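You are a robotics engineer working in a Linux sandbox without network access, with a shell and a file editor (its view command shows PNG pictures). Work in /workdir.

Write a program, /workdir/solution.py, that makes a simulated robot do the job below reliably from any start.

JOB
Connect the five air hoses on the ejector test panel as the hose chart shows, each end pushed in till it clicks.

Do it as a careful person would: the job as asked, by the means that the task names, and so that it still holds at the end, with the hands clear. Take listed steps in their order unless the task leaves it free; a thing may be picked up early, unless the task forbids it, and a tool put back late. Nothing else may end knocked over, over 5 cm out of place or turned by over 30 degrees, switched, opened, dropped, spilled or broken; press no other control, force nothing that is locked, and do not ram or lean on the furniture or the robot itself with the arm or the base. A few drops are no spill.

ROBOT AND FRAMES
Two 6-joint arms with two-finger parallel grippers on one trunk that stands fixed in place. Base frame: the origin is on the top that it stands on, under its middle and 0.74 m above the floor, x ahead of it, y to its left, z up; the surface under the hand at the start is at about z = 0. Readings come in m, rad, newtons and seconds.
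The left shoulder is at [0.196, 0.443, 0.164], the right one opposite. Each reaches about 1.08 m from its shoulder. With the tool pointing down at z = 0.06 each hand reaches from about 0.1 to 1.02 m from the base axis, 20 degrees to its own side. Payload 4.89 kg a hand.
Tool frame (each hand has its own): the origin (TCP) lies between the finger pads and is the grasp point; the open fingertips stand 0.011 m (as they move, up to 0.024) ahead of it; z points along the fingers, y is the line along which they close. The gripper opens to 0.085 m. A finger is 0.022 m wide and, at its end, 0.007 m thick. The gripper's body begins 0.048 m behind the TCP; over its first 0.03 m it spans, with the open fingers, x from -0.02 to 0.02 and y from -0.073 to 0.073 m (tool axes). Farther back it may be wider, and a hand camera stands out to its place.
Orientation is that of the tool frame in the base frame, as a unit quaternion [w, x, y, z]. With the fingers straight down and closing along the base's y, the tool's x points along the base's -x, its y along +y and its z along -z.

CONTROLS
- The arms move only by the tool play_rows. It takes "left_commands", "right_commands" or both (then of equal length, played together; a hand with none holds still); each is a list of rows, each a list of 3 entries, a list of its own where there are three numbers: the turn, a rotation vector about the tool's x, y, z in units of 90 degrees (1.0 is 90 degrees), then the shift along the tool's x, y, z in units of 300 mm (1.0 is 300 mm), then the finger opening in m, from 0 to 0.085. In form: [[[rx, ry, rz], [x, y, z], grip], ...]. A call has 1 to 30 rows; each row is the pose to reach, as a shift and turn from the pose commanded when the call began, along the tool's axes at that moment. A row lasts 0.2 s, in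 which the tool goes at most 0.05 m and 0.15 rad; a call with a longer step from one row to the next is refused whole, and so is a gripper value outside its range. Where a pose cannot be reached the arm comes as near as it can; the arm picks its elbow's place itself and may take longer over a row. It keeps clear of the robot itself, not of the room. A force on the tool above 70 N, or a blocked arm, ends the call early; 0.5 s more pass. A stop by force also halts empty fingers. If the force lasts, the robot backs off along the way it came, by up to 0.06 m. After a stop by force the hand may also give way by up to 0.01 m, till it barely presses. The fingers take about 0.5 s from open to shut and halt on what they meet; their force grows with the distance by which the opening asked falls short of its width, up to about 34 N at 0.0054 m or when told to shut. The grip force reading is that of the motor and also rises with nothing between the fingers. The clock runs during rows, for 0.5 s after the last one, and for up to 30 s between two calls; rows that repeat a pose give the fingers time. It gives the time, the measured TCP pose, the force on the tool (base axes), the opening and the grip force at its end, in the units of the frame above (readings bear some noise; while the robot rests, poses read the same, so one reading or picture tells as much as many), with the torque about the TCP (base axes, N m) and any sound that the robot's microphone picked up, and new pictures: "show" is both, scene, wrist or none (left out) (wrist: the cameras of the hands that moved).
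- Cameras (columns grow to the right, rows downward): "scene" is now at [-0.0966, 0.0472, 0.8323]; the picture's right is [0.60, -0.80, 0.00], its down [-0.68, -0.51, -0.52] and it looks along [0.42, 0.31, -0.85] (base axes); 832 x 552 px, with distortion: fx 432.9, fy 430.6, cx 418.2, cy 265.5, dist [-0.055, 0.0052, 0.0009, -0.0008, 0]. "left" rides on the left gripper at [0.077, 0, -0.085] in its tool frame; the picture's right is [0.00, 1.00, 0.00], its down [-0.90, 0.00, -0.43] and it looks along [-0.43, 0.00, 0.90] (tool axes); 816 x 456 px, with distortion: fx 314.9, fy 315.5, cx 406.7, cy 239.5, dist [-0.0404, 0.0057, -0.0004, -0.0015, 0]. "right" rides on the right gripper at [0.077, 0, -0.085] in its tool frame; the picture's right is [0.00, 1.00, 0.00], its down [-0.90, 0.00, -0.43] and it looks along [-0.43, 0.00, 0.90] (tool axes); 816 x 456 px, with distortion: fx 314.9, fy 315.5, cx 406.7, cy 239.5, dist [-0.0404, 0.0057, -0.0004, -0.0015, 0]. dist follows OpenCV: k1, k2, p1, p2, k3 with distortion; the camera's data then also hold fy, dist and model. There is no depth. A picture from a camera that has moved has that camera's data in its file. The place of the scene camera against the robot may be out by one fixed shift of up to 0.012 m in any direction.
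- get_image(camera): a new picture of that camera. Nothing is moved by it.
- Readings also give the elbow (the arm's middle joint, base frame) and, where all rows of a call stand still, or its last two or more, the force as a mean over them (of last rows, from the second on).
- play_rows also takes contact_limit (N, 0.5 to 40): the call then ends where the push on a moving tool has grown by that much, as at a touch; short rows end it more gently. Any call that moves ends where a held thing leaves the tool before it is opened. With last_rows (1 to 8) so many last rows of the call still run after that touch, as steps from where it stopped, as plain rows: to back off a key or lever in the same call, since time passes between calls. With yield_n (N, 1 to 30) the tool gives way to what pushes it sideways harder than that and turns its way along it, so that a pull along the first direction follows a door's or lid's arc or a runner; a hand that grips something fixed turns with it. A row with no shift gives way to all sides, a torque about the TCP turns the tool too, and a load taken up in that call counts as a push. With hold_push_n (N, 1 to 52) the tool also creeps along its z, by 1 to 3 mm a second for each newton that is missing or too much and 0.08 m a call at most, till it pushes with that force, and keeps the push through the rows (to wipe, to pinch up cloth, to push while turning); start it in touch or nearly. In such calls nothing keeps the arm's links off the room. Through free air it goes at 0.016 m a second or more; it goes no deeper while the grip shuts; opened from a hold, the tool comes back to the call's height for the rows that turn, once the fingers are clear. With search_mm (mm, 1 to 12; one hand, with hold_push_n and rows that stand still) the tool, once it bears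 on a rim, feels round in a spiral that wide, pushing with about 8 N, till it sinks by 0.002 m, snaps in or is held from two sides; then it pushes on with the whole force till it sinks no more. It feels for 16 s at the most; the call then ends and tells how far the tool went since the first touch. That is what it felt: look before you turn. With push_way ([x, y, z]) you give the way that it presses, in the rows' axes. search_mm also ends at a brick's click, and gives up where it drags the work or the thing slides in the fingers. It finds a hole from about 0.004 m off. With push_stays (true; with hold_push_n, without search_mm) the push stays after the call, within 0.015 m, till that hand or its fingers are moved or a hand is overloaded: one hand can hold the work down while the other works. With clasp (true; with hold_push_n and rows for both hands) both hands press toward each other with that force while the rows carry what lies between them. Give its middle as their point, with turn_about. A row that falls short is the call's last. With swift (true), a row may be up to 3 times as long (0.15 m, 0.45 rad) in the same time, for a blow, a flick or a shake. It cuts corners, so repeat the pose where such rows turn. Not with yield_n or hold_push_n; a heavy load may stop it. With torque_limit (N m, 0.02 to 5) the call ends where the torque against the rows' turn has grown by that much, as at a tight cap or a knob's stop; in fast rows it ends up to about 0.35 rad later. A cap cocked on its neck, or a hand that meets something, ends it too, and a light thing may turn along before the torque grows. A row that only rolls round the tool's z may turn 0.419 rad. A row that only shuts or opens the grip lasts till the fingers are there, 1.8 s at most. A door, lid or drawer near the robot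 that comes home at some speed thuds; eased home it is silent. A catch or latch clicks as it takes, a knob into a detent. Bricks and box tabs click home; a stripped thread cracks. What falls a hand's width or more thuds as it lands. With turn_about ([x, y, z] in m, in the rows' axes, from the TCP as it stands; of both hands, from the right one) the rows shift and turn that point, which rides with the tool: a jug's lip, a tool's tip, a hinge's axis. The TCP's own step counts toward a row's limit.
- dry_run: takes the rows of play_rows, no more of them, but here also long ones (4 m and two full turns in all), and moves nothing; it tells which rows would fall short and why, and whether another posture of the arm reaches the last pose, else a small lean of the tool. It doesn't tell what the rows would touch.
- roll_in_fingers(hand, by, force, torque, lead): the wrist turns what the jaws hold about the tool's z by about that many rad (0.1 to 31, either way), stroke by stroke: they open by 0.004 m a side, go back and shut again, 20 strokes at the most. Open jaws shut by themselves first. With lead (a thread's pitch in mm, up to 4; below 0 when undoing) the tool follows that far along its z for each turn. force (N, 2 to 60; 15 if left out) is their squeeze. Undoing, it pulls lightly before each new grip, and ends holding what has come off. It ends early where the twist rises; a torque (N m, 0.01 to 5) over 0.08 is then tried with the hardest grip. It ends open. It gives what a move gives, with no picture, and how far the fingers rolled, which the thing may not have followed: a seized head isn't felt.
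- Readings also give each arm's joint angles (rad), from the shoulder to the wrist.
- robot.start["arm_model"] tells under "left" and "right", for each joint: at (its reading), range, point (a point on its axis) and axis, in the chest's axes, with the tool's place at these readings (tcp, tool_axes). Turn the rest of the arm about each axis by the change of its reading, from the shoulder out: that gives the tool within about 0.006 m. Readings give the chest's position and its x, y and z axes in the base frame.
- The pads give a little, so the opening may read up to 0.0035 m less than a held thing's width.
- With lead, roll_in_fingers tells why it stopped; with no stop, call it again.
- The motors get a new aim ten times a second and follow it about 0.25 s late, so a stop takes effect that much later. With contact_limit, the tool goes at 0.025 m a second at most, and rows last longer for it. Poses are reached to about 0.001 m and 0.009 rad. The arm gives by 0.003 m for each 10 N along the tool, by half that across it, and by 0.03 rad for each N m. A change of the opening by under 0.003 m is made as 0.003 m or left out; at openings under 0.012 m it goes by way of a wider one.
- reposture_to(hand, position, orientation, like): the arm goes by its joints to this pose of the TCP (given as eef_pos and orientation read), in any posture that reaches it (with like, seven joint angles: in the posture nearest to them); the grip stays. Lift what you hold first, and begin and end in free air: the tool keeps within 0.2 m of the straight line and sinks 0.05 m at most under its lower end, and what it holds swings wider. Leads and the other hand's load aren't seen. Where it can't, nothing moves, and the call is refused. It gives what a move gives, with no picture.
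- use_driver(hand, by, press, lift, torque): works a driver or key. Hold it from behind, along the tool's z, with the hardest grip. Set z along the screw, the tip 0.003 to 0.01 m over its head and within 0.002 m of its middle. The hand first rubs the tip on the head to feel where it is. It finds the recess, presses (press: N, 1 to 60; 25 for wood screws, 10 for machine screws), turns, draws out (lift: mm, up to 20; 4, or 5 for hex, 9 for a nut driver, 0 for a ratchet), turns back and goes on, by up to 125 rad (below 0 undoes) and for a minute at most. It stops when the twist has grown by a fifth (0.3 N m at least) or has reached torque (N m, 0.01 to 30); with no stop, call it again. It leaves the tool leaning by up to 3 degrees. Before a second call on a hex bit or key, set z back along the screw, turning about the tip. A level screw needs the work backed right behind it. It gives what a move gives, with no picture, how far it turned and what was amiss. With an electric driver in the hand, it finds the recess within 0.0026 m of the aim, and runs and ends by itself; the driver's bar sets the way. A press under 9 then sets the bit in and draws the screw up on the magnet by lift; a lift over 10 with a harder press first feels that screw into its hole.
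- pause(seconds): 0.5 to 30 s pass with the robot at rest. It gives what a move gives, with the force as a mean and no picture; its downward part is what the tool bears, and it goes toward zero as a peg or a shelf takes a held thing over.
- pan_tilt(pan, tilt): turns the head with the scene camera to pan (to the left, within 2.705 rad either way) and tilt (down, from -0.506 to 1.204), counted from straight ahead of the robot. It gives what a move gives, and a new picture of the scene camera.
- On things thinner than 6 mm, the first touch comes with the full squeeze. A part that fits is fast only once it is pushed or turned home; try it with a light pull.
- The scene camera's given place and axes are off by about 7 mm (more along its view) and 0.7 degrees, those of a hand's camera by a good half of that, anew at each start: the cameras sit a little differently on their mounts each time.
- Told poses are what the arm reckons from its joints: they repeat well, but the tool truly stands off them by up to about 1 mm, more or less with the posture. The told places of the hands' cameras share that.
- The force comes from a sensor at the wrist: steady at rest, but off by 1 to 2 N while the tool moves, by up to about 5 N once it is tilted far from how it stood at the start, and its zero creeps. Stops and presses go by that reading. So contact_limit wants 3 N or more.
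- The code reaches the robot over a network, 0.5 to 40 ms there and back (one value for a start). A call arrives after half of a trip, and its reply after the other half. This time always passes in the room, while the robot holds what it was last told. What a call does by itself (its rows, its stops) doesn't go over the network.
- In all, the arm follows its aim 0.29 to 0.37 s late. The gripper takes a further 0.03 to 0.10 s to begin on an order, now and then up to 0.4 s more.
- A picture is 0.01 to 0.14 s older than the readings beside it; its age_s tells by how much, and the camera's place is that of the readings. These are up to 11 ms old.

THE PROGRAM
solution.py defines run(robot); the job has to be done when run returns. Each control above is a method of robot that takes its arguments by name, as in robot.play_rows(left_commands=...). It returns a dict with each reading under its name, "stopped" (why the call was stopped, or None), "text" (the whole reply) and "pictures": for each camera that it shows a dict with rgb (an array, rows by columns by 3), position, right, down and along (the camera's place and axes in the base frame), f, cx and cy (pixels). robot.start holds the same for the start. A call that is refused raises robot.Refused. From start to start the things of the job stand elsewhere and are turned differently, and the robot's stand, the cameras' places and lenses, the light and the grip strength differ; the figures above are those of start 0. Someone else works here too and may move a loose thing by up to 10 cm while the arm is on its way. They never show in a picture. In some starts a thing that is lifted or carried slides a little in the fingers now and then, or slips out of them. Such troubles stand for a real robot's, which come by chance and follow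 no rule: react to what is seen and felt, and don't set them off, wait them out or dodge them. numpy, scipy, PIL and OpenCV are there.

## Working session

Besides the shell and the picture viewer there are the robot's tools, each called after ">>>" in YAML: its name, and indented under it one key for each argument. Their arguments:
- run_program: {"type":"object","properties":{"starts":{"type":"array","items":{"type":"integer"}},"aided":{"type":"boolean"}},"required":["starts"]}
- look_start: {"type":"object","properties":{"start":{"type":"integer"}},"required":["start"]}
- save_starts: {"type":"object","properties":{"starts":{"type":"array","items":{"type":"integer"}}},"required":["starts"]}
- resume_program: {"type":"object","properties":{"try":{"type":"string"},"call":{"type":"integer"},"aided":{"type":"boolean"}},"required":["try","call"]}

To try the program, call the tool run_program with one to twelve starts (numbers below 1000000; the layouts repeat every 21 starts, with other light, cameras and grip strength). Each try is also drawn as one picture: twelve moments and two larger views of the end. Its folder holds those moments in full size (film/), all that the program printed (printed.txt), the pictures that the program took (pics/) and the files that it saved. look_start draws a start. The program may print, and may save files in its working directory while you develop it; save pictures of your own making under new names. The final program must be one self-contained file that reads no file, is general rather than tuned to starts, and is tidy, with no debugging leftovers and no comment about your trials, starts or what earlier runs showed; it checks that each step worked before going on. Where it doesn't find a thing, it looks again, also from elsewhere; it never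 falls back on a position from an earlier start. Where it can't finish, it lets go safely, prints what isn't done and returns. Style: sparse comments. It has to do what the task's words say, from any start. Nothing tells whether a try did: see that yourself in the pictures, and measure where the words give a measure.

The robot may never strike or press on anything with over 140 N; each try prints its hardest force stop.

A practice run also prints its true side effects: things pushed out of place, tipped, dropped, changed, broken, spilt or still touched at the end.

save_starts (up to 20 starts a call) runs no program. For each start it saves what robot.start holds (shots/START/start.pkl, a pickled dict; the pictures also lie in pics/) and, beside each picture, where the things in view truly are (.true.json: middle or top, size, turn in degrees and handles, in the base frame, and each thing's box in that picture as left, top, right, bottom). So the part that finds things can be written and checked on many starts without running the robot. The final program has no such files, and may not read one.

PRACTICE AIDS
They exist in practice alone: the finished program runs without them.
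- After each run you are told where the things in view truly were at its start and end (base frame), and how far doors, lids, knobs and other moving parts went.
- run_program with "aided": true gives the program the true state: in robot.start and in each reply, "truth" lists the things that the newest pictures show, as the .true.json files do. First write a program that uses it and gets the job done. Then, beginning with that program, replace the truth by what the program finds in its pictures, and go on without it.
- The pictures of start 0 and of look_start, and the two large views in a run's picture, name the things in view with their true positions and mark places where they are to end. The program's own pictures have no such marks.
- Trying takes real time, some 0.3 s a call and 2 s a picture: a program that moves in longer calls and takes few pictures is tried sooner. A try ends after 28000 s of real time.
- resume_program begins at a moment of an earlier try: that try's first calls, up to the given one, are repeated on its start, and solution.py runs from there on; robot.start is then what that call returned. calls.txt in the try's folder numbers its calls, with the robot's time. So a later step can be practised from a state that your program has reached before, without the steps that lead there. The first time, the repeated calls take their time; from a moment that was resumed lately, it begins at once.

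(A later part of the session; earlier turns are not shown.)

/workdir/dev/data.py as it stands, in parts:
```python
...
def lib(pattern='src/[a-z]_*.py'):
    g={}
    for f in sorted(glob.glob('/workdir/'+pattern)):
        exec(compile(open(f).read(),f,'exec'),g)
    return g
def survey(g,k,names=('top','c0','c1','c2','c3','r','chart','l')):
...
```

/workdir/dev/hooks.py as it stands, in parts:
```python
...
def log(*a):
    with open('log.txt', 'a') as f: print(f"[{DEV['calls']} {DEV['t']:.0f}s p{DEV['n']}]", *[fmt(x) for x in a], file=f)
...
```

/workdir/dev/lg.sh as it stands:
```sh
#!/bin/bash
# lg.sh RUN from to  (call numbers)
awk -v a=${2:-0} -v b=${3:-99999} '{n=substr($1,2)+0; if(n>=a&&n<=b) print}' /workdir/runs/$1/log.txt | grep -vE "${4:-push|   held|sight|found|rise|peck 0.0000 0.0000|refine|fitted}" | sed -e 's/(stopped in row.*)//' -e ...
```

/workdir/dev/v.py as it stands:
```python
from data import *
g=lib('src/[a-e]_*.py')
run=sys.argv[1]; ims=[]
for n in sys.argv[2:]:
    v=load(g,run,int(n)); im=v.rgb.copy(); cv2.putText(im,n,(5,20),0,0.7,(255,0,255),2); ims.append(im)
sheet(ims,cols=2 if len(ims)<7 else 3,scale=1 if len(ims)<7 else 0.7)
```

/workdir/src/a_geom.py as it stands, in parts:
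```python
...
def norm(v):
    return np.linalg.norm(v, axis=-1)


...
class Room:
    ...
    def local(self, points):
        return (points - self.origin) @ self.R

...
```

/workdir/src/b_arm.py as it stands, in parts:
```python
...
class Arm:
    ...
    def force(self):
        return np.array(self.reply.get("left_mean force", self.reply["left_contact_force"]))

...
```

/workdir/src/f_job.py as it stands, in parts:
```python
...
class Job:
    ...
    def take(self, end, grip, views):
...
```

```bash
cd /workdir; cat > dev/t40.py <<'E'
import re,glob,sys,numpy as np
for d in sorted(sum([glob.glob(f'/workdir/runs/{r}*') for r in sys.argv[1:]],[])):
    seq=[]; port=None; hold=None
    for l in open(d+'/log.txt'):
        if '  seat ' in l: port=re.search(r'seat (.*) way',l).group(1); seq=[]
        if '  hold ' in l: hold=l.split('hold')[1].strip()
        if 'peck' in l: seq=[]
        if ' held ' in l: held=l.split('held')[1][:60].strip()
        m=re.search(r'push \[(.*?)\] \[(.*?)\] (.*)',l)
        if m:
            seq.append((np.array(m.group(1).split(),float),np.array(m.group(2).split(),float)))
            if 'snap' in m.group(3) and len(seq)>1:
                print(d[-12:],f'{port:10s} before z {seq[-2][0][2]:.1f} F {seq[-2][1][2]:.1f} after z {seq[-1][0][2]:.1f} F {seq[-1][1][2]:.1f}', held, hold[-22:])
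E
python dev/t40.py 031 037 029 | awk '{print}' | cut -c1-150 > /tmp/o.txt; wc -l /tmp/o.txt; head -50 /tmp/o.txt; python - <<'E'
import re,numpy as np
F=[float(re.search(r'before z \S+ F (\S+)',l).group(1)) for l in open('/tmp/o.txt')]
print(np.percentile(F,[0,5,25,50,75,95,100]))
E
```

```text
162 /tmp/o.txt
/029_start13 2B         before z -6.3 F 18.1 after z -9.8 F 9.0 err [-0.  -1.1 -1.5] yaw -120/-14.0 tilt 0.1/1 (true flop 2       0.0258], 0.7893)
/029_start13 RIGHT BACK before z -4.9 F 17.9 after z -8.3 F 10.9 err [ 0.3 -0.6 -0.3] yaw 173/8.0 tilt 0.1/1 (true flop 13 r .     0.0221], 0.6102)
/029_start13 1B         before z -6.4 F 16.0 after z -9.4 F 9.9 err [ 0.5 -0.4 -1.5] yaw -71/-100.0 tilt 0.4/2 (true flop 1 .     0.0243], 0.9595)
/029_start13 LEFT BACK  before z -5.2 F 17.3 after z -8.8 F 9.7 err [ 0.5 -0.6 -1. ] yaw -23/166.0 tilt 0.3/0 (true flop -1       0.0221], 0.6040)
/029_start13 2A         before z -5.4 F 17.9 after z -8.6 F 9.0 err [ 0.6 -0.5 -0.8] yaw -4/167.0 tilt 0.6/1 (true flop 20       0.0264], 0.7883)
/029_start13 RIGHT OUT  before z -4.9 F 17.4 after z -8.6 F 9.4 err [ 0.2 -0.2 -0.3] yaw 19/-164.0 tilt 0.3/3 (true flop 23       0.0228], 0.6097)
/029_start13 1A         before z -4.7 F 16.3 after z -8.0 F 9.5 err [ 0.   0.2 -0.5] yaw 54/68.0 tilt 0.3/1 (true flop 110       0.0248], 0.6104)
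/029_start13 LEFT OUT   before z -5.6 F 15.9 after z -9.0 F 10.3 err [ 0.1 -0.9 -1.3] yaw -51/-62.0 tilt 0.4/1 (true flop -1       0.0225], 0.6131)
/029_start13 P          before z -6.9 F 16.9 after z -9.6 F 13.0 err [ 0.5 -0.4 -2.5] yaw 11/-26.0 tilt 0.2/1 (true flop 55       0.0249], 0.9595)
/029_start13 AIR        before z -5.5 F 15.9 after z -9.1 F 10.6 err [ 0.4 -0.4 -1.3] yaw 128/-14.0 tilt 0.4/2 (true flop 44       0.0228], 0.6068)
/029_start13 P          before z -5.6 F 17.6 after z -9.3 F 10.2 err [ 0.4 -0.  -1. ] yaw -41/42.0 tilt 0.4/2 (true flop -45       0.0236], 0.6044)
/029_start14 1B         before z -6.1 F 18.2 after z -10.0 F 9.4 err [ 0.4  0.5 -0.4] yaw -154/-170.0 tilt 0.1/0 (true flop       0.0248], 0.6104)
/029_start14 LEFT BACK  before z -6.2 F 17.5 after z -9.6 F 9.4 err [ 0.2  0.7 -1.6] yaw 150/-113.0 tilt 0.3/1 () .     0.0228], 0.6103)
/029_start14 RIGHT BACK before z -6.1 F 18.1 after z -9.7 F 9.7 err [-0.4 -0.1 -0.3] yaw -33/-31.0 tilt 0.0/1 (true flop 32       0.0253], 0.6146)
/029_start14 2B         before z -5.7 F 16.3 after z -9.3 F 9.5 err [ 0.3  0.1 -0.5] yaw -179/-135.0 tilt 0.4/1 (true flop .     0.0224], 0.6122)
/029_start14 2A         before z -5.9 F 18.6 after z -9.4 F 9.2 err [ 0.5  0.5 -0.4] yaw 31/161.0 tilt 0.2/1 (true flop 18       0.0255], 0.7860)
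/029_start14 RIGHT OUT  before z -5.4 F 18.2 after z -9.0 F 9.3 err [0.2 1.  0.5] yaw -64/-164.0 tilt 0.3/2 (true flop 23 r       0.0227], 0.6050)
/029_start14 LEFT OUT   before z -5.6 F 17.2 after z -9.5 F 11.0 err [ 0.6 -1.3 -0.2] yaw -56/0.0 tilt 0.2/1 (true flop 161       0.0247], 0.6095)
/029_start14 1A         before z -4.8 F 16.1 after z -7.9 F 9.4 err [-0.6  0.1 -0.9] yaw 123/-135.0 tilt 0.3/1 (true flop 9       0.0231], 0.6101)
/029_start14 AIR        before z -5.9 F 20.2 after z -8.6 F 11.6 err [0.5 0.5 0.6] yaw 81/30.0 tilt 0.3/1 (true flop 21 reac  0.    0.025], 0.9573)
/029_start14 P          before z -4.9 F 18.2 after z -8.7 F 9.0 err [-0.2  0.8  0.7] yaw -3/44.0 tilt 0.1/2 (true flop -45 .     0.0219], 0.6089)
/029_start16 2B         before z -6.3 F 17.8 after z -9.6 F 8.8 err [-0.1 -0.3 -0.6] yaw -2/152.0 tilt 0.2/1 (true flop 37 .     0.0254], 0.9585)
/029_start16 RIGHT BACK before z -5.0 F 18.6 after z -8.3 F 10.2 err [-0.2  1.2  0.4] yaw 176/-143.0 tilt 0.3/2 (true flop 1       0.0223], 0.6072)
/029_start16 1B         before z -5.5 F 15.8 after z -8.7 F 10.7 err [-0.3 -0.2 -0.2] yaw 147/69.0 tilt 0.5/0 (true flop 112       0.0246], 0.6080)
/029_start16 LEFT BACK  before z -5.1 F 17.4 after z -8.7 F 10.8 err [-0.2 -0.1 -0.6] yaw -76/-11.0 tilt 0.3/0 (true flop -2       0.0225], 0.6084)
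/029_start16 RIGHT OUT  before z -6.2 F 18.1 after z -10.0 F 10.4 err [-0.1 -0.3 -1. ] yaw 123/-73.0 tilt 0.2/1 (true flop 8       0.0253], 0.7835)
/029_start16 2A         before z -5.9 F 16.1 after z -9.7 F 9.6 err [-0.2  0.2 -1. ] yaw -169/29.0 tilt 0.3/0 (true flop 43       0.0233], 0.6109)
/029_start16 1A         before z -5.0 F 16.9 after z -8.4 F 9.2 err [-0.5 -0.8  0.8] yaw 103/-88.0 tilt 0.1/1 (true flop 10       0.0248], 0.6113)
/029_start16 LEFT OUT   before z -5.0 F 16.5 after z -8.1 F 10.3 err [-0.1  0.6  0.5] yaw -72/82.0 tilt 0.2/1 (true flop 8 r       0.0229], 0.6087)
/029_start16 P          before z -6.5 F 17.6 after z -9.8 F 9.5 err [ 0.3 -0.1 -1.3] yaw 69/-41.0 tilt 0.3/1 (true flop 77       0.026 ], 0.7859)
/029_start16 AIR        before z -6.3 F 18.2 after z -10.1 F 9.8 err [-0.5 -0.6 -0.8] yaw 120/-148.0 tilt 0.4/1 (true flop 6 .     0.0221], 0.6073)
/029_start17 1B         before z -5.3 F 18.2 after z -9.2 F 10.0 err [-0.3  0.4  0. ] yaw -66/174.0 tilt 0.3/1 (true flop 15       0.0248], 0.6064)
/029_start17 LEFT BACK  before z -5.9 F 17.3 after z -9.6 F 9.7 err [-0.2 -1.2 -1. ] yaw -83/-161.0 tilt 0.2/0 (true flop 8       0.023 ], 0.6166)
/029_start17 2B         before z -5.3 F 15.9 after z -8.8 F 8.5 err [-0.2 -0.9 -0.8] yaw 52/152.0 tilt 0.1/1 (true flop 28       0.0247], 0.7849)
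/029_start17 RIGHT BACK before z -5.8 F 18.1 after z -9.2 F 9.4 err [ 0.3  0.4 -0.8] yaw -146/-71.0 tilt 0.1/2 (true flop 4       0.0226], 0.6156)
/029_start17 RIGHT OUT  before z -5.9 F 16.3 after z -8.8 F 9.3 err [ 0.1 -0.5 -1.1] yaw 15/146.0 tilt 0.3/2 (true flop 19 .     0.0256], 0.9678)
/029_start17 2A         before z -6.2 F 18.0 after z -10.2 F 9.9 err [ 1.2 -0.2 -1.4] yaw 129/-30.0 tilt 0.4/1 (true flop 11       0.0232], 0.6131)
/029_start17 1A         before z -5.6 F 16.2 after z -9.2 F 8.7 err [ 0.3  0.3 -1.3] yaw -0/60.0 tilt 0.2/1 (true flop 119       0.0248], 0.6139)
/029_start17 LEFT OUT   before z -4.9 F 16.9 after z -8.3 F 8.6 err [ 0.3 -0.7 -0.7] yaw 48/-48.0 tilt 0.2/2 (true flop -23 .     0.0227], 0.6062)
/029_start17 P          before z -6.1 F 17.8 after z -9.9 F 10.2 err [ 0.1 -0.1 -1.2] yaw 82/-29.0 tilt 0.2/1 (true flop 76       0.0256], 0.7902)
/029_start17 AIR        before z -6.8 F 18.2 after z -10.4 F 10.3 err [-0.5  0.1 -1.5] yaw -114/-170.0 tilt 0.2/3 (true flop       0.0222], 0.6072)
/029_start18 2B         before z -5.8 F 18.0 after z -8.2 F 9.3 err [-0.1  0.9 -0. ] yaw 78/-100.0 tilt 0.1/0 (true flop 70 .     0.0252], 0.9626)
/029_start18 RIGHT BACK before z -5.1 F 16.4 after z -8.4 F 10.2 err [0.2 0.8 0.5] yaw 81/63.0 tilt 0.1/1 (true flop 150 rea       0.0226], 0.6075)
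/029_start18 1B         before z -5.3 F 16.4 after z -8.2 F 9.4 err [ 0.1  1.  -0.6] yaw -80/-124.0 tilt 0.2/1 (true flop 1 .     0.0255], 0.9614)
/029_start18 LEFT BACK  before z -5.9 F 16.8 after z -9.6 F 10.1 err [-0.5  0.7 -0.7] yaw 76/-139.0 tilt 0.2/1 (true flop -2       0.0244], 0.6076)
/029_start18 2A         before z -5.0 F 16.3 after z -8.7 F 9.6 err [-0.6 -0.5 -0.6] yaw 105/171.0 tilt 0.3/1 (true flop 18       0.0258], 0.7823)
/029_start18 RIGHT OUT  before z -5.6 F 18.3 after z -9.3 F 10.0 err [ 1.  -0.4 -0.1] yaw -178/-173.0 tilt 0.2/0 (true flop       0.0223], 0.6048)
/029_start18 LEFT OUT   before z -5.8 F 18.4 after z -9.7 F 9.7 err [-0.1  1.4 -0.4] yaw 87/-2.0 tilt 0.1/1 (true flop 171       0.0252], 0.6088)
/029_start18 1A         before z -4.8 F 17.5 after z -8.7 F 9.3 err [ 0.2  0.2 -0.6] yaw 94/-113.0 tilt 0.2/1 (true flop 10       0.0229], 0.6111)
/029_start18 P          before z -5.9 F 18.1 after z -9.3 F 10.4 err [-0.2 -0.1  0.3] yaw 49/-36.0 tilt 0.4/1 (true flop 75       0.0258], 0.7865)
[14.6   15.8   16.7   17.4   18.    18.595 25.9  ]
```

```bash
cd /workdir; dev/lg.sh 037_start113 528 900 "push|sight|found|rise|peck 0.0000 0.0000|fitted|carry" 200 | head -90
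```

```text
[532 1004s p133]      shoulder [ 0.5    -0.3    -0.7946] [0.12 0.05 1.98] 0.0053 set()
[533 1006s p133]      shoulder [ 0.5     0.1    -1.8946] [-0.06 -0.51  5.07] 0.0053 set()
[534 1007s p133]      shoulder [ 0.1     0.4    -2.6946] [-0.24 -0.1   8.48] 0.0053 set()
[535 1008s p133]      shoulder [ 0.4     0.6    -4.1946] [-0.44 -0.11  7.88] 0.0053 set()
[536 1010s p133]      shoulder [ 0.1     2.5    -5.3946] [-2.58  3.35  7.79] 0.0047 set()
[537 1011s p133]      shoulder [ 0.      2.2    -5.7946] [-2.21  4.29 11.29] 0.0047 set()
[538 1012s p133]      shoulder [ 0.1     2.2    -6.4946] [-2.53  3.67 14.55] 0.0047 set()
[539 1013s p133]      shoulder [ 0.      2.5    -7.5946] [-2.44  4.48 17.45] 0.0047 set()
[540 1015s p133]      shoulder [ 0.2     2.5    -8.1946] [-2.31  4.09 19.35] 0.0047 set()
[541 1016s p133]      shoulder [ 0.4     2.8    -9.1946] [-4.02  5.08 22.64] 0.0047 set()
[542 1017s p133]      shoulder [ 0.2     3.     -9.6946] [-3.66  3.27 26.31] 0.0047 set()
[543 1018s p133]      shoulder [ 0.3     2.8    -9.8946] [-4.96  3.57 30.77] 0.0047 set()
[544 1020s p133]      shoulder [  0.       3.3    -10.6946] [-3.6   2.87 33.65] 0.0047 set()
[545 1021s p133]      shoulder [  0.2      4.     -11.2946] [-5.9   3.48 37.96] 0.0047 set()
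[546 1022s p133]      wiggle [  0.6      3.9    -11.2946] [-12.57   5.47  39.55] 0.0047 set()
[547 1023s p133]      wiggle [  0.7      4.9    -11.8946] [-7.51  1.9  37.3 ] 0.0047 set()
[548 1025s p133]      wiggle [ -0.5      5.     -12.1946] [-2.41  1.2  34.37] 0.0047 set()
[549 1026s p133]      wiggle [ -1.5      3.9    -12.2946] [-0.78  4.2  35.06] 0.0053 set()
[550 1027s p133]      wiggle [ -1.       3.1    -11.5946] [-4.23  7.12 36.09] 0.0053 set()
[551 1028s p133]      wiggle [ -0.3      2.8    -11.1946] [-10.62   5.85  38.45] 0.0053 set()
[555 1036s p133] SETBACK the black end did not click in AIR
[556 1037s p133] STEP (black, (P, AIR)) AIR 1
[556 1037s p133]   replug out -70.0000 way 60.0000 outlook 2.2675
[560 1046s p135]   refine [0.3931 0.4862 0.0736] [ 0.0221 -0.124  -0.992 ] (0.7885, 1.0000) err [-0.9  1.2 -0.4] yaw -80/-170.0 tilt 7.2/8
[560 1046s p135]   grip 0.1916 [0.3986 0.4992 0.0929] lean 0.6100 depth 0.0095 skew 0.0000 roll [0.5   0.866 0.   ] back [0.5   0.866 0.   ]
[562 1049s p136]   standoff [0.3935 0.4862 0.0735] [ 0.0464 -0.1257 -0.991 ] (0.6731, 0.9231, 0.8182) err [-0.5  1.2 -0.5] yaw -70/-169.0 tilt 7.7/8
[567 1056s p136]   closed 0.0127 39.8000 [ 2.33 -0.5   0.43] [ 0.0005 -0.0002  0.0004]
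[567 1056s p136]   hold ([-0.0009  0.      0.0225], 0.6088)
[568 1056s p137]    held err [-0.3  1.2 -0.2] yaw -69/-169.0 tilt 7.6/8
[570 1060s p137]       !! stopped in row 1 (left hand): the force on th () [0.3981 0.5003 0.1151] F [-0.9  2.8  6.8] M [-0.01  0.07  0.03]
[570 1060s p137] SETBACK the black hose caught on something
[571 1061s p137]       !! stopped in row 2 (left hand): the force on th () [0.3993 0.5009 0.1149] F [0.1 4.  0.6] M [ 0.05  0.1  -0.04]
[574 1064s p137] STEP (black, (P, AIR)) None 2
[605 1144s p150]   inspect 2B False True [ 0.0181  1.0068 -0.4549] [0.82 0.77 0.76 0.83]
[605 1144s p150]   inspect RIGHT BACK False True [-0.1582  0.1438 -0.0303] [0.94 0.77 0.98 0.85]
[605 1144s p150]   inspect 1B False True [ 0.27   -0.3686  0.2691] [1.   0.93 0.49 0.9 ]
[605 1144s p150]   inspect LEFT BACK False False [-0.8023  1.0948 -1.6742] [1.   0.33 0.58 0.48]
[605 1144s p150]   inspect 2A False True [-0.6649  0.7863 -0.0505] [0.96 0.73 0.88 0.98]
[605 1144s p150]   inspect RIGHT OUT False True [-0.0508  0.4746 -0.9323] [0.96 0.71 0.4  0.77]
[605 1144s p150]   inspect LEFT OUT False True [-1.0406  1.2885 -0.9962] [0.94 0.94 0.59 0.96]
[605 1144s p150]   inspect 1A False True [-0.575   0.3097  0.1962] [0.98 0.84 0.81 0.8 ]
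[605 1144s p150] STEP (black, (P, AIR)) None 3
[633 1211s p163]   inspect 2B False True [ 0.028   1.1018 -0.529 ] [0.82 0.64 0.62 0.92]
[633 1211s p163]   inspect RIGHT BACK False True [-0.334  0.066 -0.745] [1.   0.75 0.87 0.98]
[633 1211s p163]   inspect 1B False True [-0.1257 -0.2532 -0.4339] [0.94 0.98 0.43 0.92]
[633 1211s p163]   inspect LEFT BACK False False [-0.7402  1.2172 -1.8528] [1.   0.4  0.58 0.48]
[633 1211s p163]   inspect 2A False True [-0.7102  0.7919 -0.4896] [0.92 0.79 0.72 0.98]
[633 1211s p163]   inspect RIGHT OUT False True [-0.3335  0.169  -1.7062] [0.96 0.64 0.38 0.91]
[633 1211s p163]   inspect LEFT OUT False True [-1.1353  1.5058 -1.2655] [0.96 0.88 0.54 0.96]
[633 1211s p163]   inspect 1A False True [-0.5893  0.4037  0.1382] [0.96 0.76 0.79 0.88]
[633 1211s p163] STEP (black, (P, AIR)) None 4
[661 1279s p176]   inspect 2B False True [-0.0074  0.8345 -0.6406] [0.63 0.94 0.82 0.98]
[661 1279s p176]   inspect RIGHT BACK False True [-0.1596  0.0809 -0.2895] [1.   0.87 0.96 0.93]
[661 1279s p176]   inspect 1B False True [ 0.2785 -0.398  -0.1031] [0.96 0.98 0.37 0.92]
[661 1279s p176]   inspect LEFT BACK False False [-0.7515  1.1929 -1.6871] [1.   0.37 0.39 0.47]
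[661 1279s p176]   inspect 2A False True [-0.5833  0.6489  0.0956] [0.98 0.79 1.   0.92]
[661 1279s p176]   inspect RIGHT OUT False True [ 0.0375  0.3985 -0.8279] [0.96 0.58 0.42 0.77]
[661 1279s p176]   inspect LEFT OUT False True [-1.0815  1.3963 -1.2236] [0.94 0.84 0.58 0.88]
[661 1279s p176]   inspect 1A False True [-0.5622  0.2592  0.2778] [0.98 0.85 0.95 0.88]
[661 1279s p176] STEP (black, (P, AIR)) None 5
[689 1345s p189]   inspect 2B False True [ 0.1171  0.9913 -0.4635] [0.63 0.81 0.84 0.9 ]
[689 1345s p189]   inspect RIGHT BACK False True [-0.0614  0.2783 -0.1909] [0.98 0.67 0.92 0.94]
[689 1345s p189]   inspect 1B False True [ 0.4408 -0.2463  0.1741] [1.   0.91 0.47 0.94]
[689 1345s p189]   inspect LEFT BACK False False [-0.3253  0.9443 -1.1765] [1.   0.38 0.36 0.46]
[689 1345s p189]   inspect 2A False True [-0.4718  0.8498  0.122 ] [0.98 0.73 0.94 0.96]
[689 1345s p189]   inspect RIGHT OUT False True [ 0.0415  0.5421 -0.9721] [0.94 0.64 0.4  0.83]
[689 1345s p189]   inspect LEFT OUT False True [-0.8512  1.2072 -0.7632] [0.89 0.88 0.62 0.96]
[689 1345s p189]   inspect 1A False True [-0.4178  0.4221  0.4442] [0.96 0.94 0.83 0.98]
[689 1345s p189] STEP (black, (P, AIR)) None 6
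[710 1397s p198] DONE 8 setbacks 8
```

```bash
cd /workdir; dev/lg.sh 031_start106 0 900 "push|sight|rise|peck 0.0000 0.0000|fitted|carry|refine|held" 170 | tail -50; dev/lg.sh 031_start105 76 200 "push|sight|rise|peck 0.0000 0.0000|fitted|carry|refine|held" 170 | head -50
```

```text
[427 801s p125]   inspect RIGHT BACK False True [ 0.1898 -0.1292 -0.4521] [0.71 0.65 1.   0.96]
[427 801s p125]   inspect 1B False True [ 0.2267 -0.5605  0.3656] [0.67 1.   0.9  0.98]
[427 801s p125]   inspect LEFT BACK False True [-0.2698  0.1586 -0.059 ] [0.61 0.86 0.67 0.92]
[427 801s p125]   inspect 1A False True [ 0.0098 -0.1361 -0.3201] [0.92 0.92 0.94 0.98]
[427 801s p125]   inspect LEFT OUT False True [ 0.0241 -0.279  -0.3449] [0.91 0.73 0.96 0.94]
[427 801s p125] STEP (blue, (2A, RIGHT OUT)) None 3
[440 835s p131]   found [0.3854 0.5886 0.0065] [ 0.887  -0.4618  0.    ] err [-0.6 -1.4  0.5] yaw -28/-117.0 tilt 90.0/90
[446 845s p134]   found [0.3831 0.5883 0.0111] [ 0.7792 -0.5496  0.3012] err [-2.9 -1.7  5.1] yaw -35/-117.0 tilt 107.5/90
[450 854s p136] SETBACK the blue end is out of reach
[460 870s p140]   inspect 2B False True [-0.2179  0.5658 -0.0557] [1.   0.8  0.96 1.  ]
[460 870s p140]   inspect RIGHT BACK False True [ 0.1056  0.0186 -0.3894] [0.73 0.54 1.   0.96]
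[460 870s p140]   inspect 1B False True [ 0.1665 -0.4667 -0.1713] [0.86 1.   0.79 0.98]
[460 870s p140]   inspect LEFT BACK False True [-0.2871  0.2375 -0.3561] [0.61 0.69 0.84 0.98]
[460 870s p140]   inspect 1A False True [-0.1072 -0.0367 -0.621 ] [0.86 0.84 0.96 0.98]
[460 870s p140]   inspect LEFT OUT False True [-0.0662 -0.0793 -0.3578] [0.89 0.86 0.94 0.92]
[460 870s p140] STEP (blue, (2A, RIGHT OUT)) None 4
[473 904s p146]   found [0.3855 0.5888 0.0065] [ 0.886  -0.4637  0.    ] err [-0.5 -1.2  0.5] yaw -28/-117.0 tilt 90.0/90
[479 914s p149]   found [0.3831 0.5882 0.0112] [ 0.7796 -0.5433  0.3115] err [-2.9 -1.8  5.2] yaw -35/-117.0 tilt 108.1/90
[483 922s p151] SETBACK the blue end is out of reach
[493 939s p155]   inspect 2B False True [-0.0184  0.7075  0.2518] [0.98 0.77 0.9  0.98]
[493 939s p155]   inspect RIGHT BACK False True [ 0.2782  0.1743 -0.2587] [0.73 0.65 0.98 0.94]
[493 939s p155]   inspect 1B False True [ 0.315  -0.4508  0.5292] [0.76 0.91 0.9  0.98]
[493 939s p155]   inspect LEFT BACK False True [-0.0573  0.0413  0.4038] [0.64 1.   0.86 0.94]
[493 939s p155]   inspect 1A False True [ 0.0009 -0.0219 -0.0543] [0.9  0.9  0.92 0.98]
[493 939s p155]   inspect LEFT OUT False True [-0.0048 -0.2877 -0.1387] [1.   0.69 0.98 0.94]
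[493 939s p155] STEP (blue, (2A, RIGHT OUT)) None 5
[506 973s p161]   found [0.3854 0.5889 0.0065] [ 0.8862 -0.4633  0.    ] err [-0.6 -1.1  0.5] yaw -28/-117.0 tilt 90.0/90
[512 983s p164]   found [0.3833 0.588  0.0115] [ 0.7653 -0.551   0.3329] err [-2.7 -2.   5.5] yaw -36/-117.0 tilt 109.4/90
[516 991s p166] SETBACK the blue end is out of reach
[526 1006s p170]   inspect 2B False True [-0.056   0.5658  0.6045] [0.92 0.81 0.98 0.8 ]
[526 1006s p170]   inspect RIGHT BACK False True [0.2062 0.2346 0.14  ] [1.   0.96 0.71 0.55]
[526 1006s p170]   inspect 1B False True [ 0.2803 -0.5299  0.8229] [0.85 0.77 0.65 1.  ]
[526 1006s p170]   inspect LEFT BACK False True [-0.3221 -0.1467  0.1236] [0.98 0.98 0.54 0.69]
[526 1006s p170]   inspect 1A False True [-0.1702 -0.1837  0.0166] [0.94 0.86 0.92 0.84]
[526 1006s p170]   inspect LEFT OUT False True [-0.1911 -0.4144  0.5239] [0.94 0.6  0.82 0.84]
[526 1006s p170] STEP (blue, (2A, RIGHT OUT)) None 6
[538 1035s p176]   found [0.3859 0.5887 0.0065] [ 0.8892 -0.4575  0.    ] err [-0.1 -1.3  0.5] yaw -27/-117.0 tilt 90.0/90
[544 1045s p179]   found [0.3827 0.5889 0.0109] [ 0.7973 -0.53    0.2887] err [-3.3 -1.1  4.9] yaw -34/-117.0 tilt 106.8/90
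[548 1052s p181] SETBACK the blue end is out of reach
[558 1069s p185]   inspect 2B False True [-0.0549  0.5695  0.2228] [1.   0.8  0.98 1.  ]
[558 1069s p185]   inspect RIGHT BACK False True [ 0.2249  0.1318 -0.193 ] [0.71 0.69 1.   0.96]
[558 1069s p185]   inspect 1B False True [ 0.2769 -0.5323  0.5122] [0.67 1.   0.92 0.98]
[558 1069s p185]   inspect LEFT BACK False True [-0.2998  0.054  -0.229 ] [0.56 0.78 0.84 0.98]
[558 1069s p185]   inspect 1A False True [-0.0752 -0.106   0.0301] [0.98 1.   0.92 0.98]
[558 1069s p185]   inspect LEFT OUT False True [-0.2592 -0.1383 -0.686 ] [0.7  0.75 0.96 0.92]
[558 1069s p185] STEP (blue, (2A, RIGHT OUT)) None 7
[571 1102s p191]   found [0.3855 0.5888 0.0065] [ 0.887  -0.4618  0.    ] err [-0.5 -1.2  0.5] yaw -28/-117.0 tilt 90.0/90
[577 1112s p194]   found [0.3833 0.5882 0.0111] [ 0.7877 -0.5371  0.3019] err [-2.7 -1.8  5.1] yaw -34/-117.0 tilt 107.6/90
[581 1121s p196] SETBACK the blue end is out of reach
[584 1127s p196] DONE 6 setbacks 8
[76 147s p19]      rock -0.0800 [-2.8   3.91 34.15] set()
[77 150s p19]      rock 0.1600 [ 1.23 -6.47 21.88] set()
[78 152s p19]      rock 0.0000 [-2.4   3.72 28.88] set()
[86 164s p19] SETBACK the yellow end did not click in 1B
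[87 165s p19] STEP (yellow, (1B, LEFT BACK)) 1B 1
[87 165s p19]   replug out 100.0000 way -45.0000 outlook 1.3619
[91 172s p21]   grip 0.2567 [0.2801 0.4668 0.0886] lean 0.6100 depth 0.0095 skew 0.0000 roll [ 0.7071 -0.7071  0.    ] back [ 0.7071 -0.7071  0.    ]
[93 175s p22]   standoff [0.2698 0.4799 0.0736] [ 0.0502 -0.1874 -0.981 ] (0.8519, 1.0000, 0.8364) err [ 0.8 -0.1 -1.4] yaw -75/1.0 tilt 11.2/11
[96 180s p22]   closed 0.0132 32.8000 [-1.28  0.05  0.7 ] [-0.0004 -0.0003  0.0003]
[96 180s p22]   hold ([0.     0.     0.0227], 0.6105)
[104 203s p25]   flop -28.0000 now None None best (1B, 17) 1.3856
[110 216s p27]   flop -30.0000 now (1B, 17) 1.2597 best (1B, 17) 1.2597
[114 222s p29]   seat 1B way -10.0000 mouth-port [ 0.7886  0.6539 -0.491 ]
[122 232s p29]     peck -0.0022 0.0000
[135 249s p29]       !! None (heard: snap) [0.2824 0.474  0.0874] F [-0.49  0.78 10.97] M [-0.13  0.03  0.1 ]
[139 256s p29] STEP (yellow, (1B, LEFT BACK)) 1B 0
[145 265s p32]   traced 1.0000 [0.139  0.5886 0.0134] [-0.4016  0.3609 -0.8417] err [-0.   2.6 -2.6] yaw 138/62.0 tilt 32.7/31
[145 265s p32]   plan second 0.7086 out 139.7417 0.1712
[149 275s p34]   plan second 0.7152 out 140.0815 0.1714
[149 275s p34]   grip 0.0000 [0.1432 0.5916 0.0388] lean 0.6100 depth 0.0095 skew 0.0000 roll [-0.231   0.8701  0.4355] back [-0.231   0.8701  0.4355]
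[151 277s p35]   standoff [0.1394 0.5863 0.0157] [-0.378   0.3328 -0.8639] (0.9444, 1.0000, 0.9091) err [ 0.4  0.3 -0.3] yaw 139/62.0 tilt 30.2/31
[156 285s p35]   closed 0.0128 32.5000 [-0.12 -0.05  1.14] [0. 0. 0.]
[156 285s p35]   hold ([-0.0003  0.      0.023 ], 0.6058)
[164 299s p38]   seat LEFT BACK way 90.0000 mouth-port [-0.027   0.7363 -0.8239]
[179 319s p38]       !! None (heard: snap) [0.2751 0.6011 0.0829] F [-1.09  0.8  11.05] M [ 0.25 -0.07  0.04]
[189 334s p41]   traced 1.0000 [0.2709 0.4732 0.0685] [-0.0274 -0.0843 -0.9961] err [-0.1 -2.8 -1.5] yaw -108/33.0 tilt 5.1/3
[189 334s p41]   arc [0.8007 0.0918 1.3643]
[189 334s p41] STEP (yellow, (2B, RIGHT BACK)) None 0
[195 343s p44]   found [0.178  0.2441 0.0077] [-0.9852  0.1713 -0.    ] err [-1.   0.1  0.7] yaw 170/-100.0 tilt 90.0/90
[195 343s p44]   found [0.4434 0.196  0.0077] [ 0.984  -0.1784 -0.    ] err [0.4 1.  0.7] yaw -10/-100.0 tilt 90.0/90
[199 350s p46]   grip 0.9128 [0.1938 0.2416 0.0279] lean 0.9600 depth 0.0057 skew 0.0000 roll [0.     0.0002 1.    ] back [0.     0.0002 1.    ]
```

```bash
cd /workdir; for d in runs/02[69]_* runs/031_* runs/037_*; do echo -n "$d: "; grep SETBACK $d/log.txt | sed 's/.*SETBACK //' | cut -c1-45 | tr '\n' '|'; echo; done; python - <<'E'
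import glob,re,numpy as np
m=[]
for d in sorted(glob.glob('runs/029*')+glob.glob('runs/031*')+glob.glob('runs/037*')):
    cur=[]
    for l in open(d+'/log.txt'):
        if 'carry' in l: cur.append(float(l.split()[-1]))
        elif cur and ('seat' in l or 'SETBACK' in l): m.append(max(cur)); cur=[]
print(len(m),np.sort(m).round(1))
E
```

```text
runs/026_start10: 
runs/026_start11: the free end of the hose in 1B cannot be brou|
runs/026_start15: the free end of the hose in LEFT OUT cannot b|the black hose caught on something|the free end of the hose in RIGHT OUT cannot |the free end of the hose in 2A cannot be brou|
runs/026_start20: held by this end, the yellow hose would fall |the free end of the hose in RIGHT OUT cannot |
runs/029_start13: the fingers met something on their way to the|the black end is not where it was seen|
runs/029_start14: 
runs/029_start16: 
runs/029_start17: 
runs/029_start18: 
runs/029_start19: no black hose was found within reach|the black end is out of reach|the black end is out of reach|
runs/031_start105: the yellow end did not click in 1B|
runs/031_start106: the blue end is out of reach|the blue end is out of reach|the blue end is out of reach|the blue end is out of reach|the blue end is out of reach|the blue end is out of reach|the blue end is out of reach|the blue end is out of reach|
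runs/031_start107: 
runs/031_start108: the fingers met something on their way to the|
runs/031_start109: 
runs/031_start110: 
runs/031_start120: held by this end, the blue hose would fall ou|the free end of the hose in 1A cannot be brou|the free end of the hose in RIGHT BACK cannot|the free end of the hose in RIGHT OUT cannot |
runs/031_start125: the yellow hose caught on something|the free end of the hose in LEFT BACK cannot |the free end of the hose in LEFT BACK cannot |the free end of the hose in LEFT BACK cannot |the hose in 1B could not be followed to its o|the hose in 1B could not be followed to its o|the hose in 1B could not be followed to its o|the hose in 1B could not be followed to its o|
runs/037_start111: 
runs/037_start112: the blue hose caught on something|
runs/037_start113: the yellow end has moved|the black end did not click in AIR|the black hose caught on something|no black hose was found within reach|no black hose was found within reach|no black hose was found within reach|no black hose was found within reach|no black hose was found within reach|
79 [0.5 0.8 0.8 0.8 0.8 0.9 1.  1.  1.  1.  1.  1.  1.1 1.2 1.2 1.2 1.2 1.3
 1.3 1.3 1.3 1.3 1.3 1.3 1.4 1.4 1.5 1.5 1.5 1.6 1.6 1.6 1.6 1.6 1.7 1.7
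 1.7 1.7 1.7 1.8 1.8 1.9 1.9 1.9 1.9 1.9 2.  2.  2.  2.  2.1 2.1 2.1 2.1
 2.2 2.2 2.2 2.3 2.4 2.4 2.4 2.4 2.4 2.5 2.6 2.6 2.6 2.6 2.7 3.2 3.5 3.7
 3.8 3.8 3.9 4.9 5.  5.1 5.2]
```

```bash
cd /workdir/dev; cat > t41.py <<'E'
import numpy as np,sys,glob
np.set_printoptions(precision=1,suppress=True,linewidth=190)
for lam in (0.01,0.1,0.5):
  out=[]
  for d in sorted(sum([glob.glob(f'/workdir/runs/{r}*') for r in sys.argv[1:]],[])):
    try: rows=[l.split() for l in open(f'{d}/force.txt')]
    except: continue
    tag=np.array([r[-1] for r in rows]); a=np.array([[float(x) for x in r[:-1]] for r in rows])
    X=np.c_[a[:,8:17],np.ones(len(a))]; F=a[:,17:20]
    tour=(np.char.find(tag,'tour')>=0)&(a[:,4]==1); fol=np.char.find(tag,'follow')>=0; take=np.char.find(tag,'take')>=0
    for i in np.flatnonzero(fol[1:]&~fol[:-1])+1:
        if not take[i-1]: continue
        j=i
        while fol[j]: j+=1
        s=i-1
        while take[s-1]: s-=1
        k=np.flatnonzero(tour[:i]); k=np.r_[k,s]
        A=np.linalg.solve(X[k].T@X[k]+lam*np.diag([1]*9+[0]),X[k].T@F[k])
        raw=np.linalg.norm(F[i:j]-F[s],axis=1).max()
        cor=np.linalg.norm(F[i:j]-F[s]-(X[i:j]-X[s])@A,axis=1).max()
        out.append((raw,cor,d[-12:],int(a[i,0])))
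  o=np.array([x[:2] for x in out]); print(lam,len(o),np.sort(o[:,0])[::-1][:25],np.sort(o[:,1])[::-1][:25],o.mean(0),sep='\n')
print([x for x in out if x[0]>3.4 or x[1]>2.5])
E
python t41.py 029 031 037
```

```text
0.01
15
[5.2 3.9 3.7 3.2 2.7 2.6 2.6 2.4 2.2 2.  1.9 1.8 1.2 1.  0.9]
[2.1 1.5 1.5 1.4 1.4 1.3 1.3 1.2 0.9 0.9 0.9 0.8 0.8 0.7 0.6]
[2.5 1.2]
0.1
15
[5.2 3.9 3.7 3.2 2.7 2.6 2.6 2.4 2.2 2.  1.9 1.8 1.2 1.  0.9]
[2.2 1.6 1.5 1.4 1.3 1.3 1.2 1.2 1.1 1.  0.8 0.8 0.7 0.6 0.4]
[2.5 1.1]
0.5
15
[5.2 3.9 3.7 3.2 2.7 2.6 2.6 2.4 2.2 2.  1.9 1.8 1.2 1.  0.9]
[2.3 1.7 1.6 1.6 1.5 1.5 1.4 1.4 1.2 1.  1.  0.8 0.7 0.5 0.4]
[2.5 1.2]
[(np.float64(3.897345250295385), np.float64(2.33664386094789), '037_start111', 517), (np.float64(5.218170177370608), np.float64(1.5205220843141698), '037_start112', 310), (np.float64(3.6607239721126206), np.float64(1.4251466248005993), '037_start112', 340)]
```

```bash
cd /workdir/dev; cat > t42.py <<'E'
from data import *
g=lib('src/[a-e]_*.py')
np.set_printoptions(precision=3,suppress=True,linewidth=190)
for k in range(21):
    views,room,truth=survey(g,k)
    print(k,room.origin[:2],round(room.yaw,2),' '.join(f"{t['name'][:2]}({room.local(np.array(t['centre']))[0]:.2f},{room.local(np.array(t['centre']))[1]:.2f})" for t in sorted(truth,key=lambda t:(t['name'],t['centre'][1]))))
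E
python t42.py; grep -n "found" ../runs/031_start106/log.txt | head -20 | cut -c1-150
```

```text
0 [0.37  0.452] 0.0 bl(-0.06,0.33) bl(0.21,0.36) bl(-0.13,-0.31) bl(0.14,-0.30) bl(0.06,0.20) bl(-0.21,0.23) ye(0.07,-0.26) ye(-0.19,-0.21) ye(-0.05,0.27) ye(0.21,0.28)
1 [0.369 0.403] -0.0 bl(-0.22,0.18) bl(0.01,0.32) bl(-0.00,-0.28) bl(0.26,-0.27) bl(0.02,0.19) bl(-0.21,0.33) ye(0.05,-0.31) ye(-0.20,-0.22) ye(0.11,0.25) ye(-0.16,0.31)
2 [0.371 0.403] 0.0 bl(-0.17,0.20) bl(0.02,0.38) bl(0.16,-0.34) bl(-0.09,-0.27) bl(-0.06,0.21) bl(0.20,0.26) ye(-0.23,-0.20) ye(0.04,-0.20) ye(0.10,0.27) ye(-0.16,0.32)
3 [0.37  0.403] 0.0 
4 [0.37  0.404] 0.0 
5 [0.369 0.352] 0.0 
6 [0.37  0.403] 0.0 
7 [0.369 0.352] -0.0 
8 [0.369 0.403] -0.0 
9 [0.37  0.403] 0.0 
10 [0.371 0.403] 0.0 
11 [0.37  0.402] 0.0 
12 [0.37  0.401] -0.0 bl(-0.21,0.34) bl(0.06,0.34) bl(-0.10,-0.30) bl(0.16,-0.25) bl(-0.27,0.22) bl(-0.00,0.24) ye(0.07,-0.25) ye(-0.19,-0.19) ye(-0.17,0.26) ye(0.09,0.26)
13 [0.371 0.402] -0.0 bl(-0.22,0.29) bl(0.05,0.30) bl(-0.06,-0.27) bl(0.21,-0.24) bl(0.13,0.19) bl(-0.14,0.24) ye(0.15,-0.28) ye(-0.12,-0.24) ye(-0.07,0.24) ye(0.18,0.33)
14 [0.369 0.453] 0.0 bl(0.14,0.31) bl(-0.12,0.36) bl(0.06,-0.32) bl(-0.21,-0.31) bl(-0.21,0.22) bl(0.06,0.24) ye(-0.14,-0.24) ye(0.12,-0.20) ye(-0.21,0.29) ye(0.06,0.30)
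15 [0.319 0.454] 0.0 bl(-0.23,0.32) bl(0.03,0.35) bl(0.01,-0.33) bl(-0.24,-0.25) bl(0.04,0.24) bl(-0.23,0.26) ye(-0.19,-0.25) ye(0.08,-0.25) ye(0.11,0.24) ye(-0.12,0.39)
16 [0.369 0.403] -0.0 bl(-0.04,0.28) bl(0.23,0.31) bl(-0.17,-0.34) bl(0.08,-0.26) bl(0.03,0.21) bl(-0.23,0.28) ye(-0.12,-0.25) ye(0.14,-0.18) ye(-0.11,0.29) ye(0.16,0.33)
17 [0.369 0.352] 0.0 bl(0.15,0.32) bl(-0.12,0.35) bl(-0.15,-0.33) bl(0.12,-0.29) bl(0.08,0.20) bl(-0.19,0.21) ye(-0.15,-0.23) ye(0.11,-0.18) ye(0.08,0.28) ye(-0.18,0.33)
18 [0.37  0.404] 0.0 bl(0.22,0.30) bl(-0.05,0.32) bl(-0.21,-0.26) bl(0.05,-0.20) bl(0.05,0.20) bl(-0.21,0.28) ye(0.15,-0.28) ye(-0.11,-0.22) ye(-0.19,0.17) ye(0.05,0.28)
19 [0.369 0.352] -0.0 bl(-0.18,0.20) bl(0.07,0.30) bl(0.05,-0.31) bl(-0.17,-0.17) bl(0.06,0.18) bl(-0.20,0.26) ye(-0.22,-0.29) ye(0.04,-0.21) ye(0.12,0.31) ye(-0.15,0.31)
20 [0.32  0.453] 0.0 bl(0.21,0.32) bl(-0.05,0.35) bl(0.17,-0.33) bl(-0.09,-0.29) bl(0.07,0.17) bl(-0.19,0.24) ye(-0.15,-0.24) ye(0.12,-0.20) ye(0.17,0.23) ye(-0.09,0.29)
4:[19 37s p9]   found [0.4756 0.6541 0.0065] [ 0.9827 -0.1855 -0.    ] err [ 0.6 -0.9  0.5] yaw -11/-101.0 tilt 90.0/90
5:[19 37s p9]   found [0.2135 0.7145 0.0065] [-0.9622  0.2724 -0.    ] err [-0.5 -1.5 -0.5] yaw 164/-110.0 tilt 90.0/89
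79:[138 269s p38]   found [0.1643 0.1785 0.0065] [-0.947   0.3212  0.    ] err [-0.7 -1.5 -0.5] yaw 161/-109.0 tilt 90.0/90
80:[138 269s p38]   found [0.4178 0.0874 0.0065] [ 0.9482 -0.3176 -0.    ] err [ 0.8 -1.6 -0.5] yaw -19/-109.0 tilt 90.0/90
150:[244 456s p63]   found [0.3857 0.5887 0.0065] [ 0.8879 -0.46    0.    ] err [-0.3 -1.3  0.5] yaw -27/-117.0 tilt 90.0/90
151:[250 470s p66]   found [0.364  0.1195 0.0065] [-0.9996 -0.0284  0.    ] err [-1.  -1.5  0.5] yaw -178/-89.0 tilt 90.0/90
152:[250 470s p66]   found [0.6328 0.1285 0.0065] [ 0.9989  0.0463 -0.    ] err [-0.2 -0.5  0.5] yaw 3/-88.0 tilt 90.0/90
223:[359 666s p94]   found [0.3854 0.5888 0.0065] [ 0.8863 -0.463   0.    ] err [-0.6 -1.2  0.5] yaw -28/-117.0 tilt 90.0/90
224:[365 676s p97]   found [0.383  0.5882 0.0112] [ 0.7793 -0.543   0.3129] err [-3.  -1.8  5.2] yaw -35/-117.0 tilt 108.2/90
229:[383 717s p105]   found [0.3858 0.5889 0.0065] [ 0.8889 -0.458   0.    ] err [-0.2 -1.1  0.5] yaw -27/-117.0 tilt 90.0/90
230:[389 728s p108]   found [0.3822 0.5892 0.0111] [ 0.7853 -0.5402  0.3025] err [-3.8 -0.8  5.1] yaw -35/-117.0 tilt 107.6/90
235:[407 767s p116]   found [0.3858 0.5888 0.0065] [ 0.8899 -0.4561  0.    ] err [-0.2 -1.2  0.5] yaw -27/-117.0 tilt 90.0/90
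236:[413 778s p119]   found [0.3826 0.5888 0.0111] [ 0.7801 -0.5451  0.3073] err [-3.4 -1.2  5.1] yaw -35/-117.0 tilt 107.9/90
247:[440 835s p131]   found [0.3854 0.5886 0.0065] [ 0.887  -0.4618  0.    ] err [-0.6 -1.4  0.5] yaw -28/-117.0 tilt 90.0/90
248:[446 845s p134]   found [0.3831 0.5883 0.0111] [ 0.7792 -0.5496  0.3012] err [-2.9 -1.7  5.1] yaw -35/-117.0 tilt 107.5/90
259:[473 904s p146]   found [0.3855 0.5888 0.0065] [ 0.886  -0.4637  0.    ] err [-0.5 -1.2  0.5] yaw -28/-117.0 tilt 90.0/90
260:[479 914s p149]   found [0.3831 0.5882 0.0112] [ 0.7796 -0.5433  0.3115] err [-2.9 -1.8  5.2] yaw -35/-117.0 tilt 108.1/90
271:[506 973s p161]   found [0.3854 0.5889 0.0065] [ 0.8862 -0.4633  0.    ] err [-0.6 -1.1  0.5] yaw -28/-117.0 tilt 90.0/90
272:[512 983s p164]   found [0.3833 0.588  0.0115] [ 0.7653 -0.551   0.3329] err [-2.7 -2.   5.5] yaw -36/-117.0 tilt 109.4/90
283:[538 1035s p176]   found [0.3859 0.5887 0.0065] [ 0.8892 -0.4575  0.    ] err [-0.1 -1.3  0.5] yaw -27/-117.0 tilt 90.0/90
```

```bash
cd /workdir/dev; python v.py 031_start106 61 62 63 92 93 94
```

```text
(no output)
```

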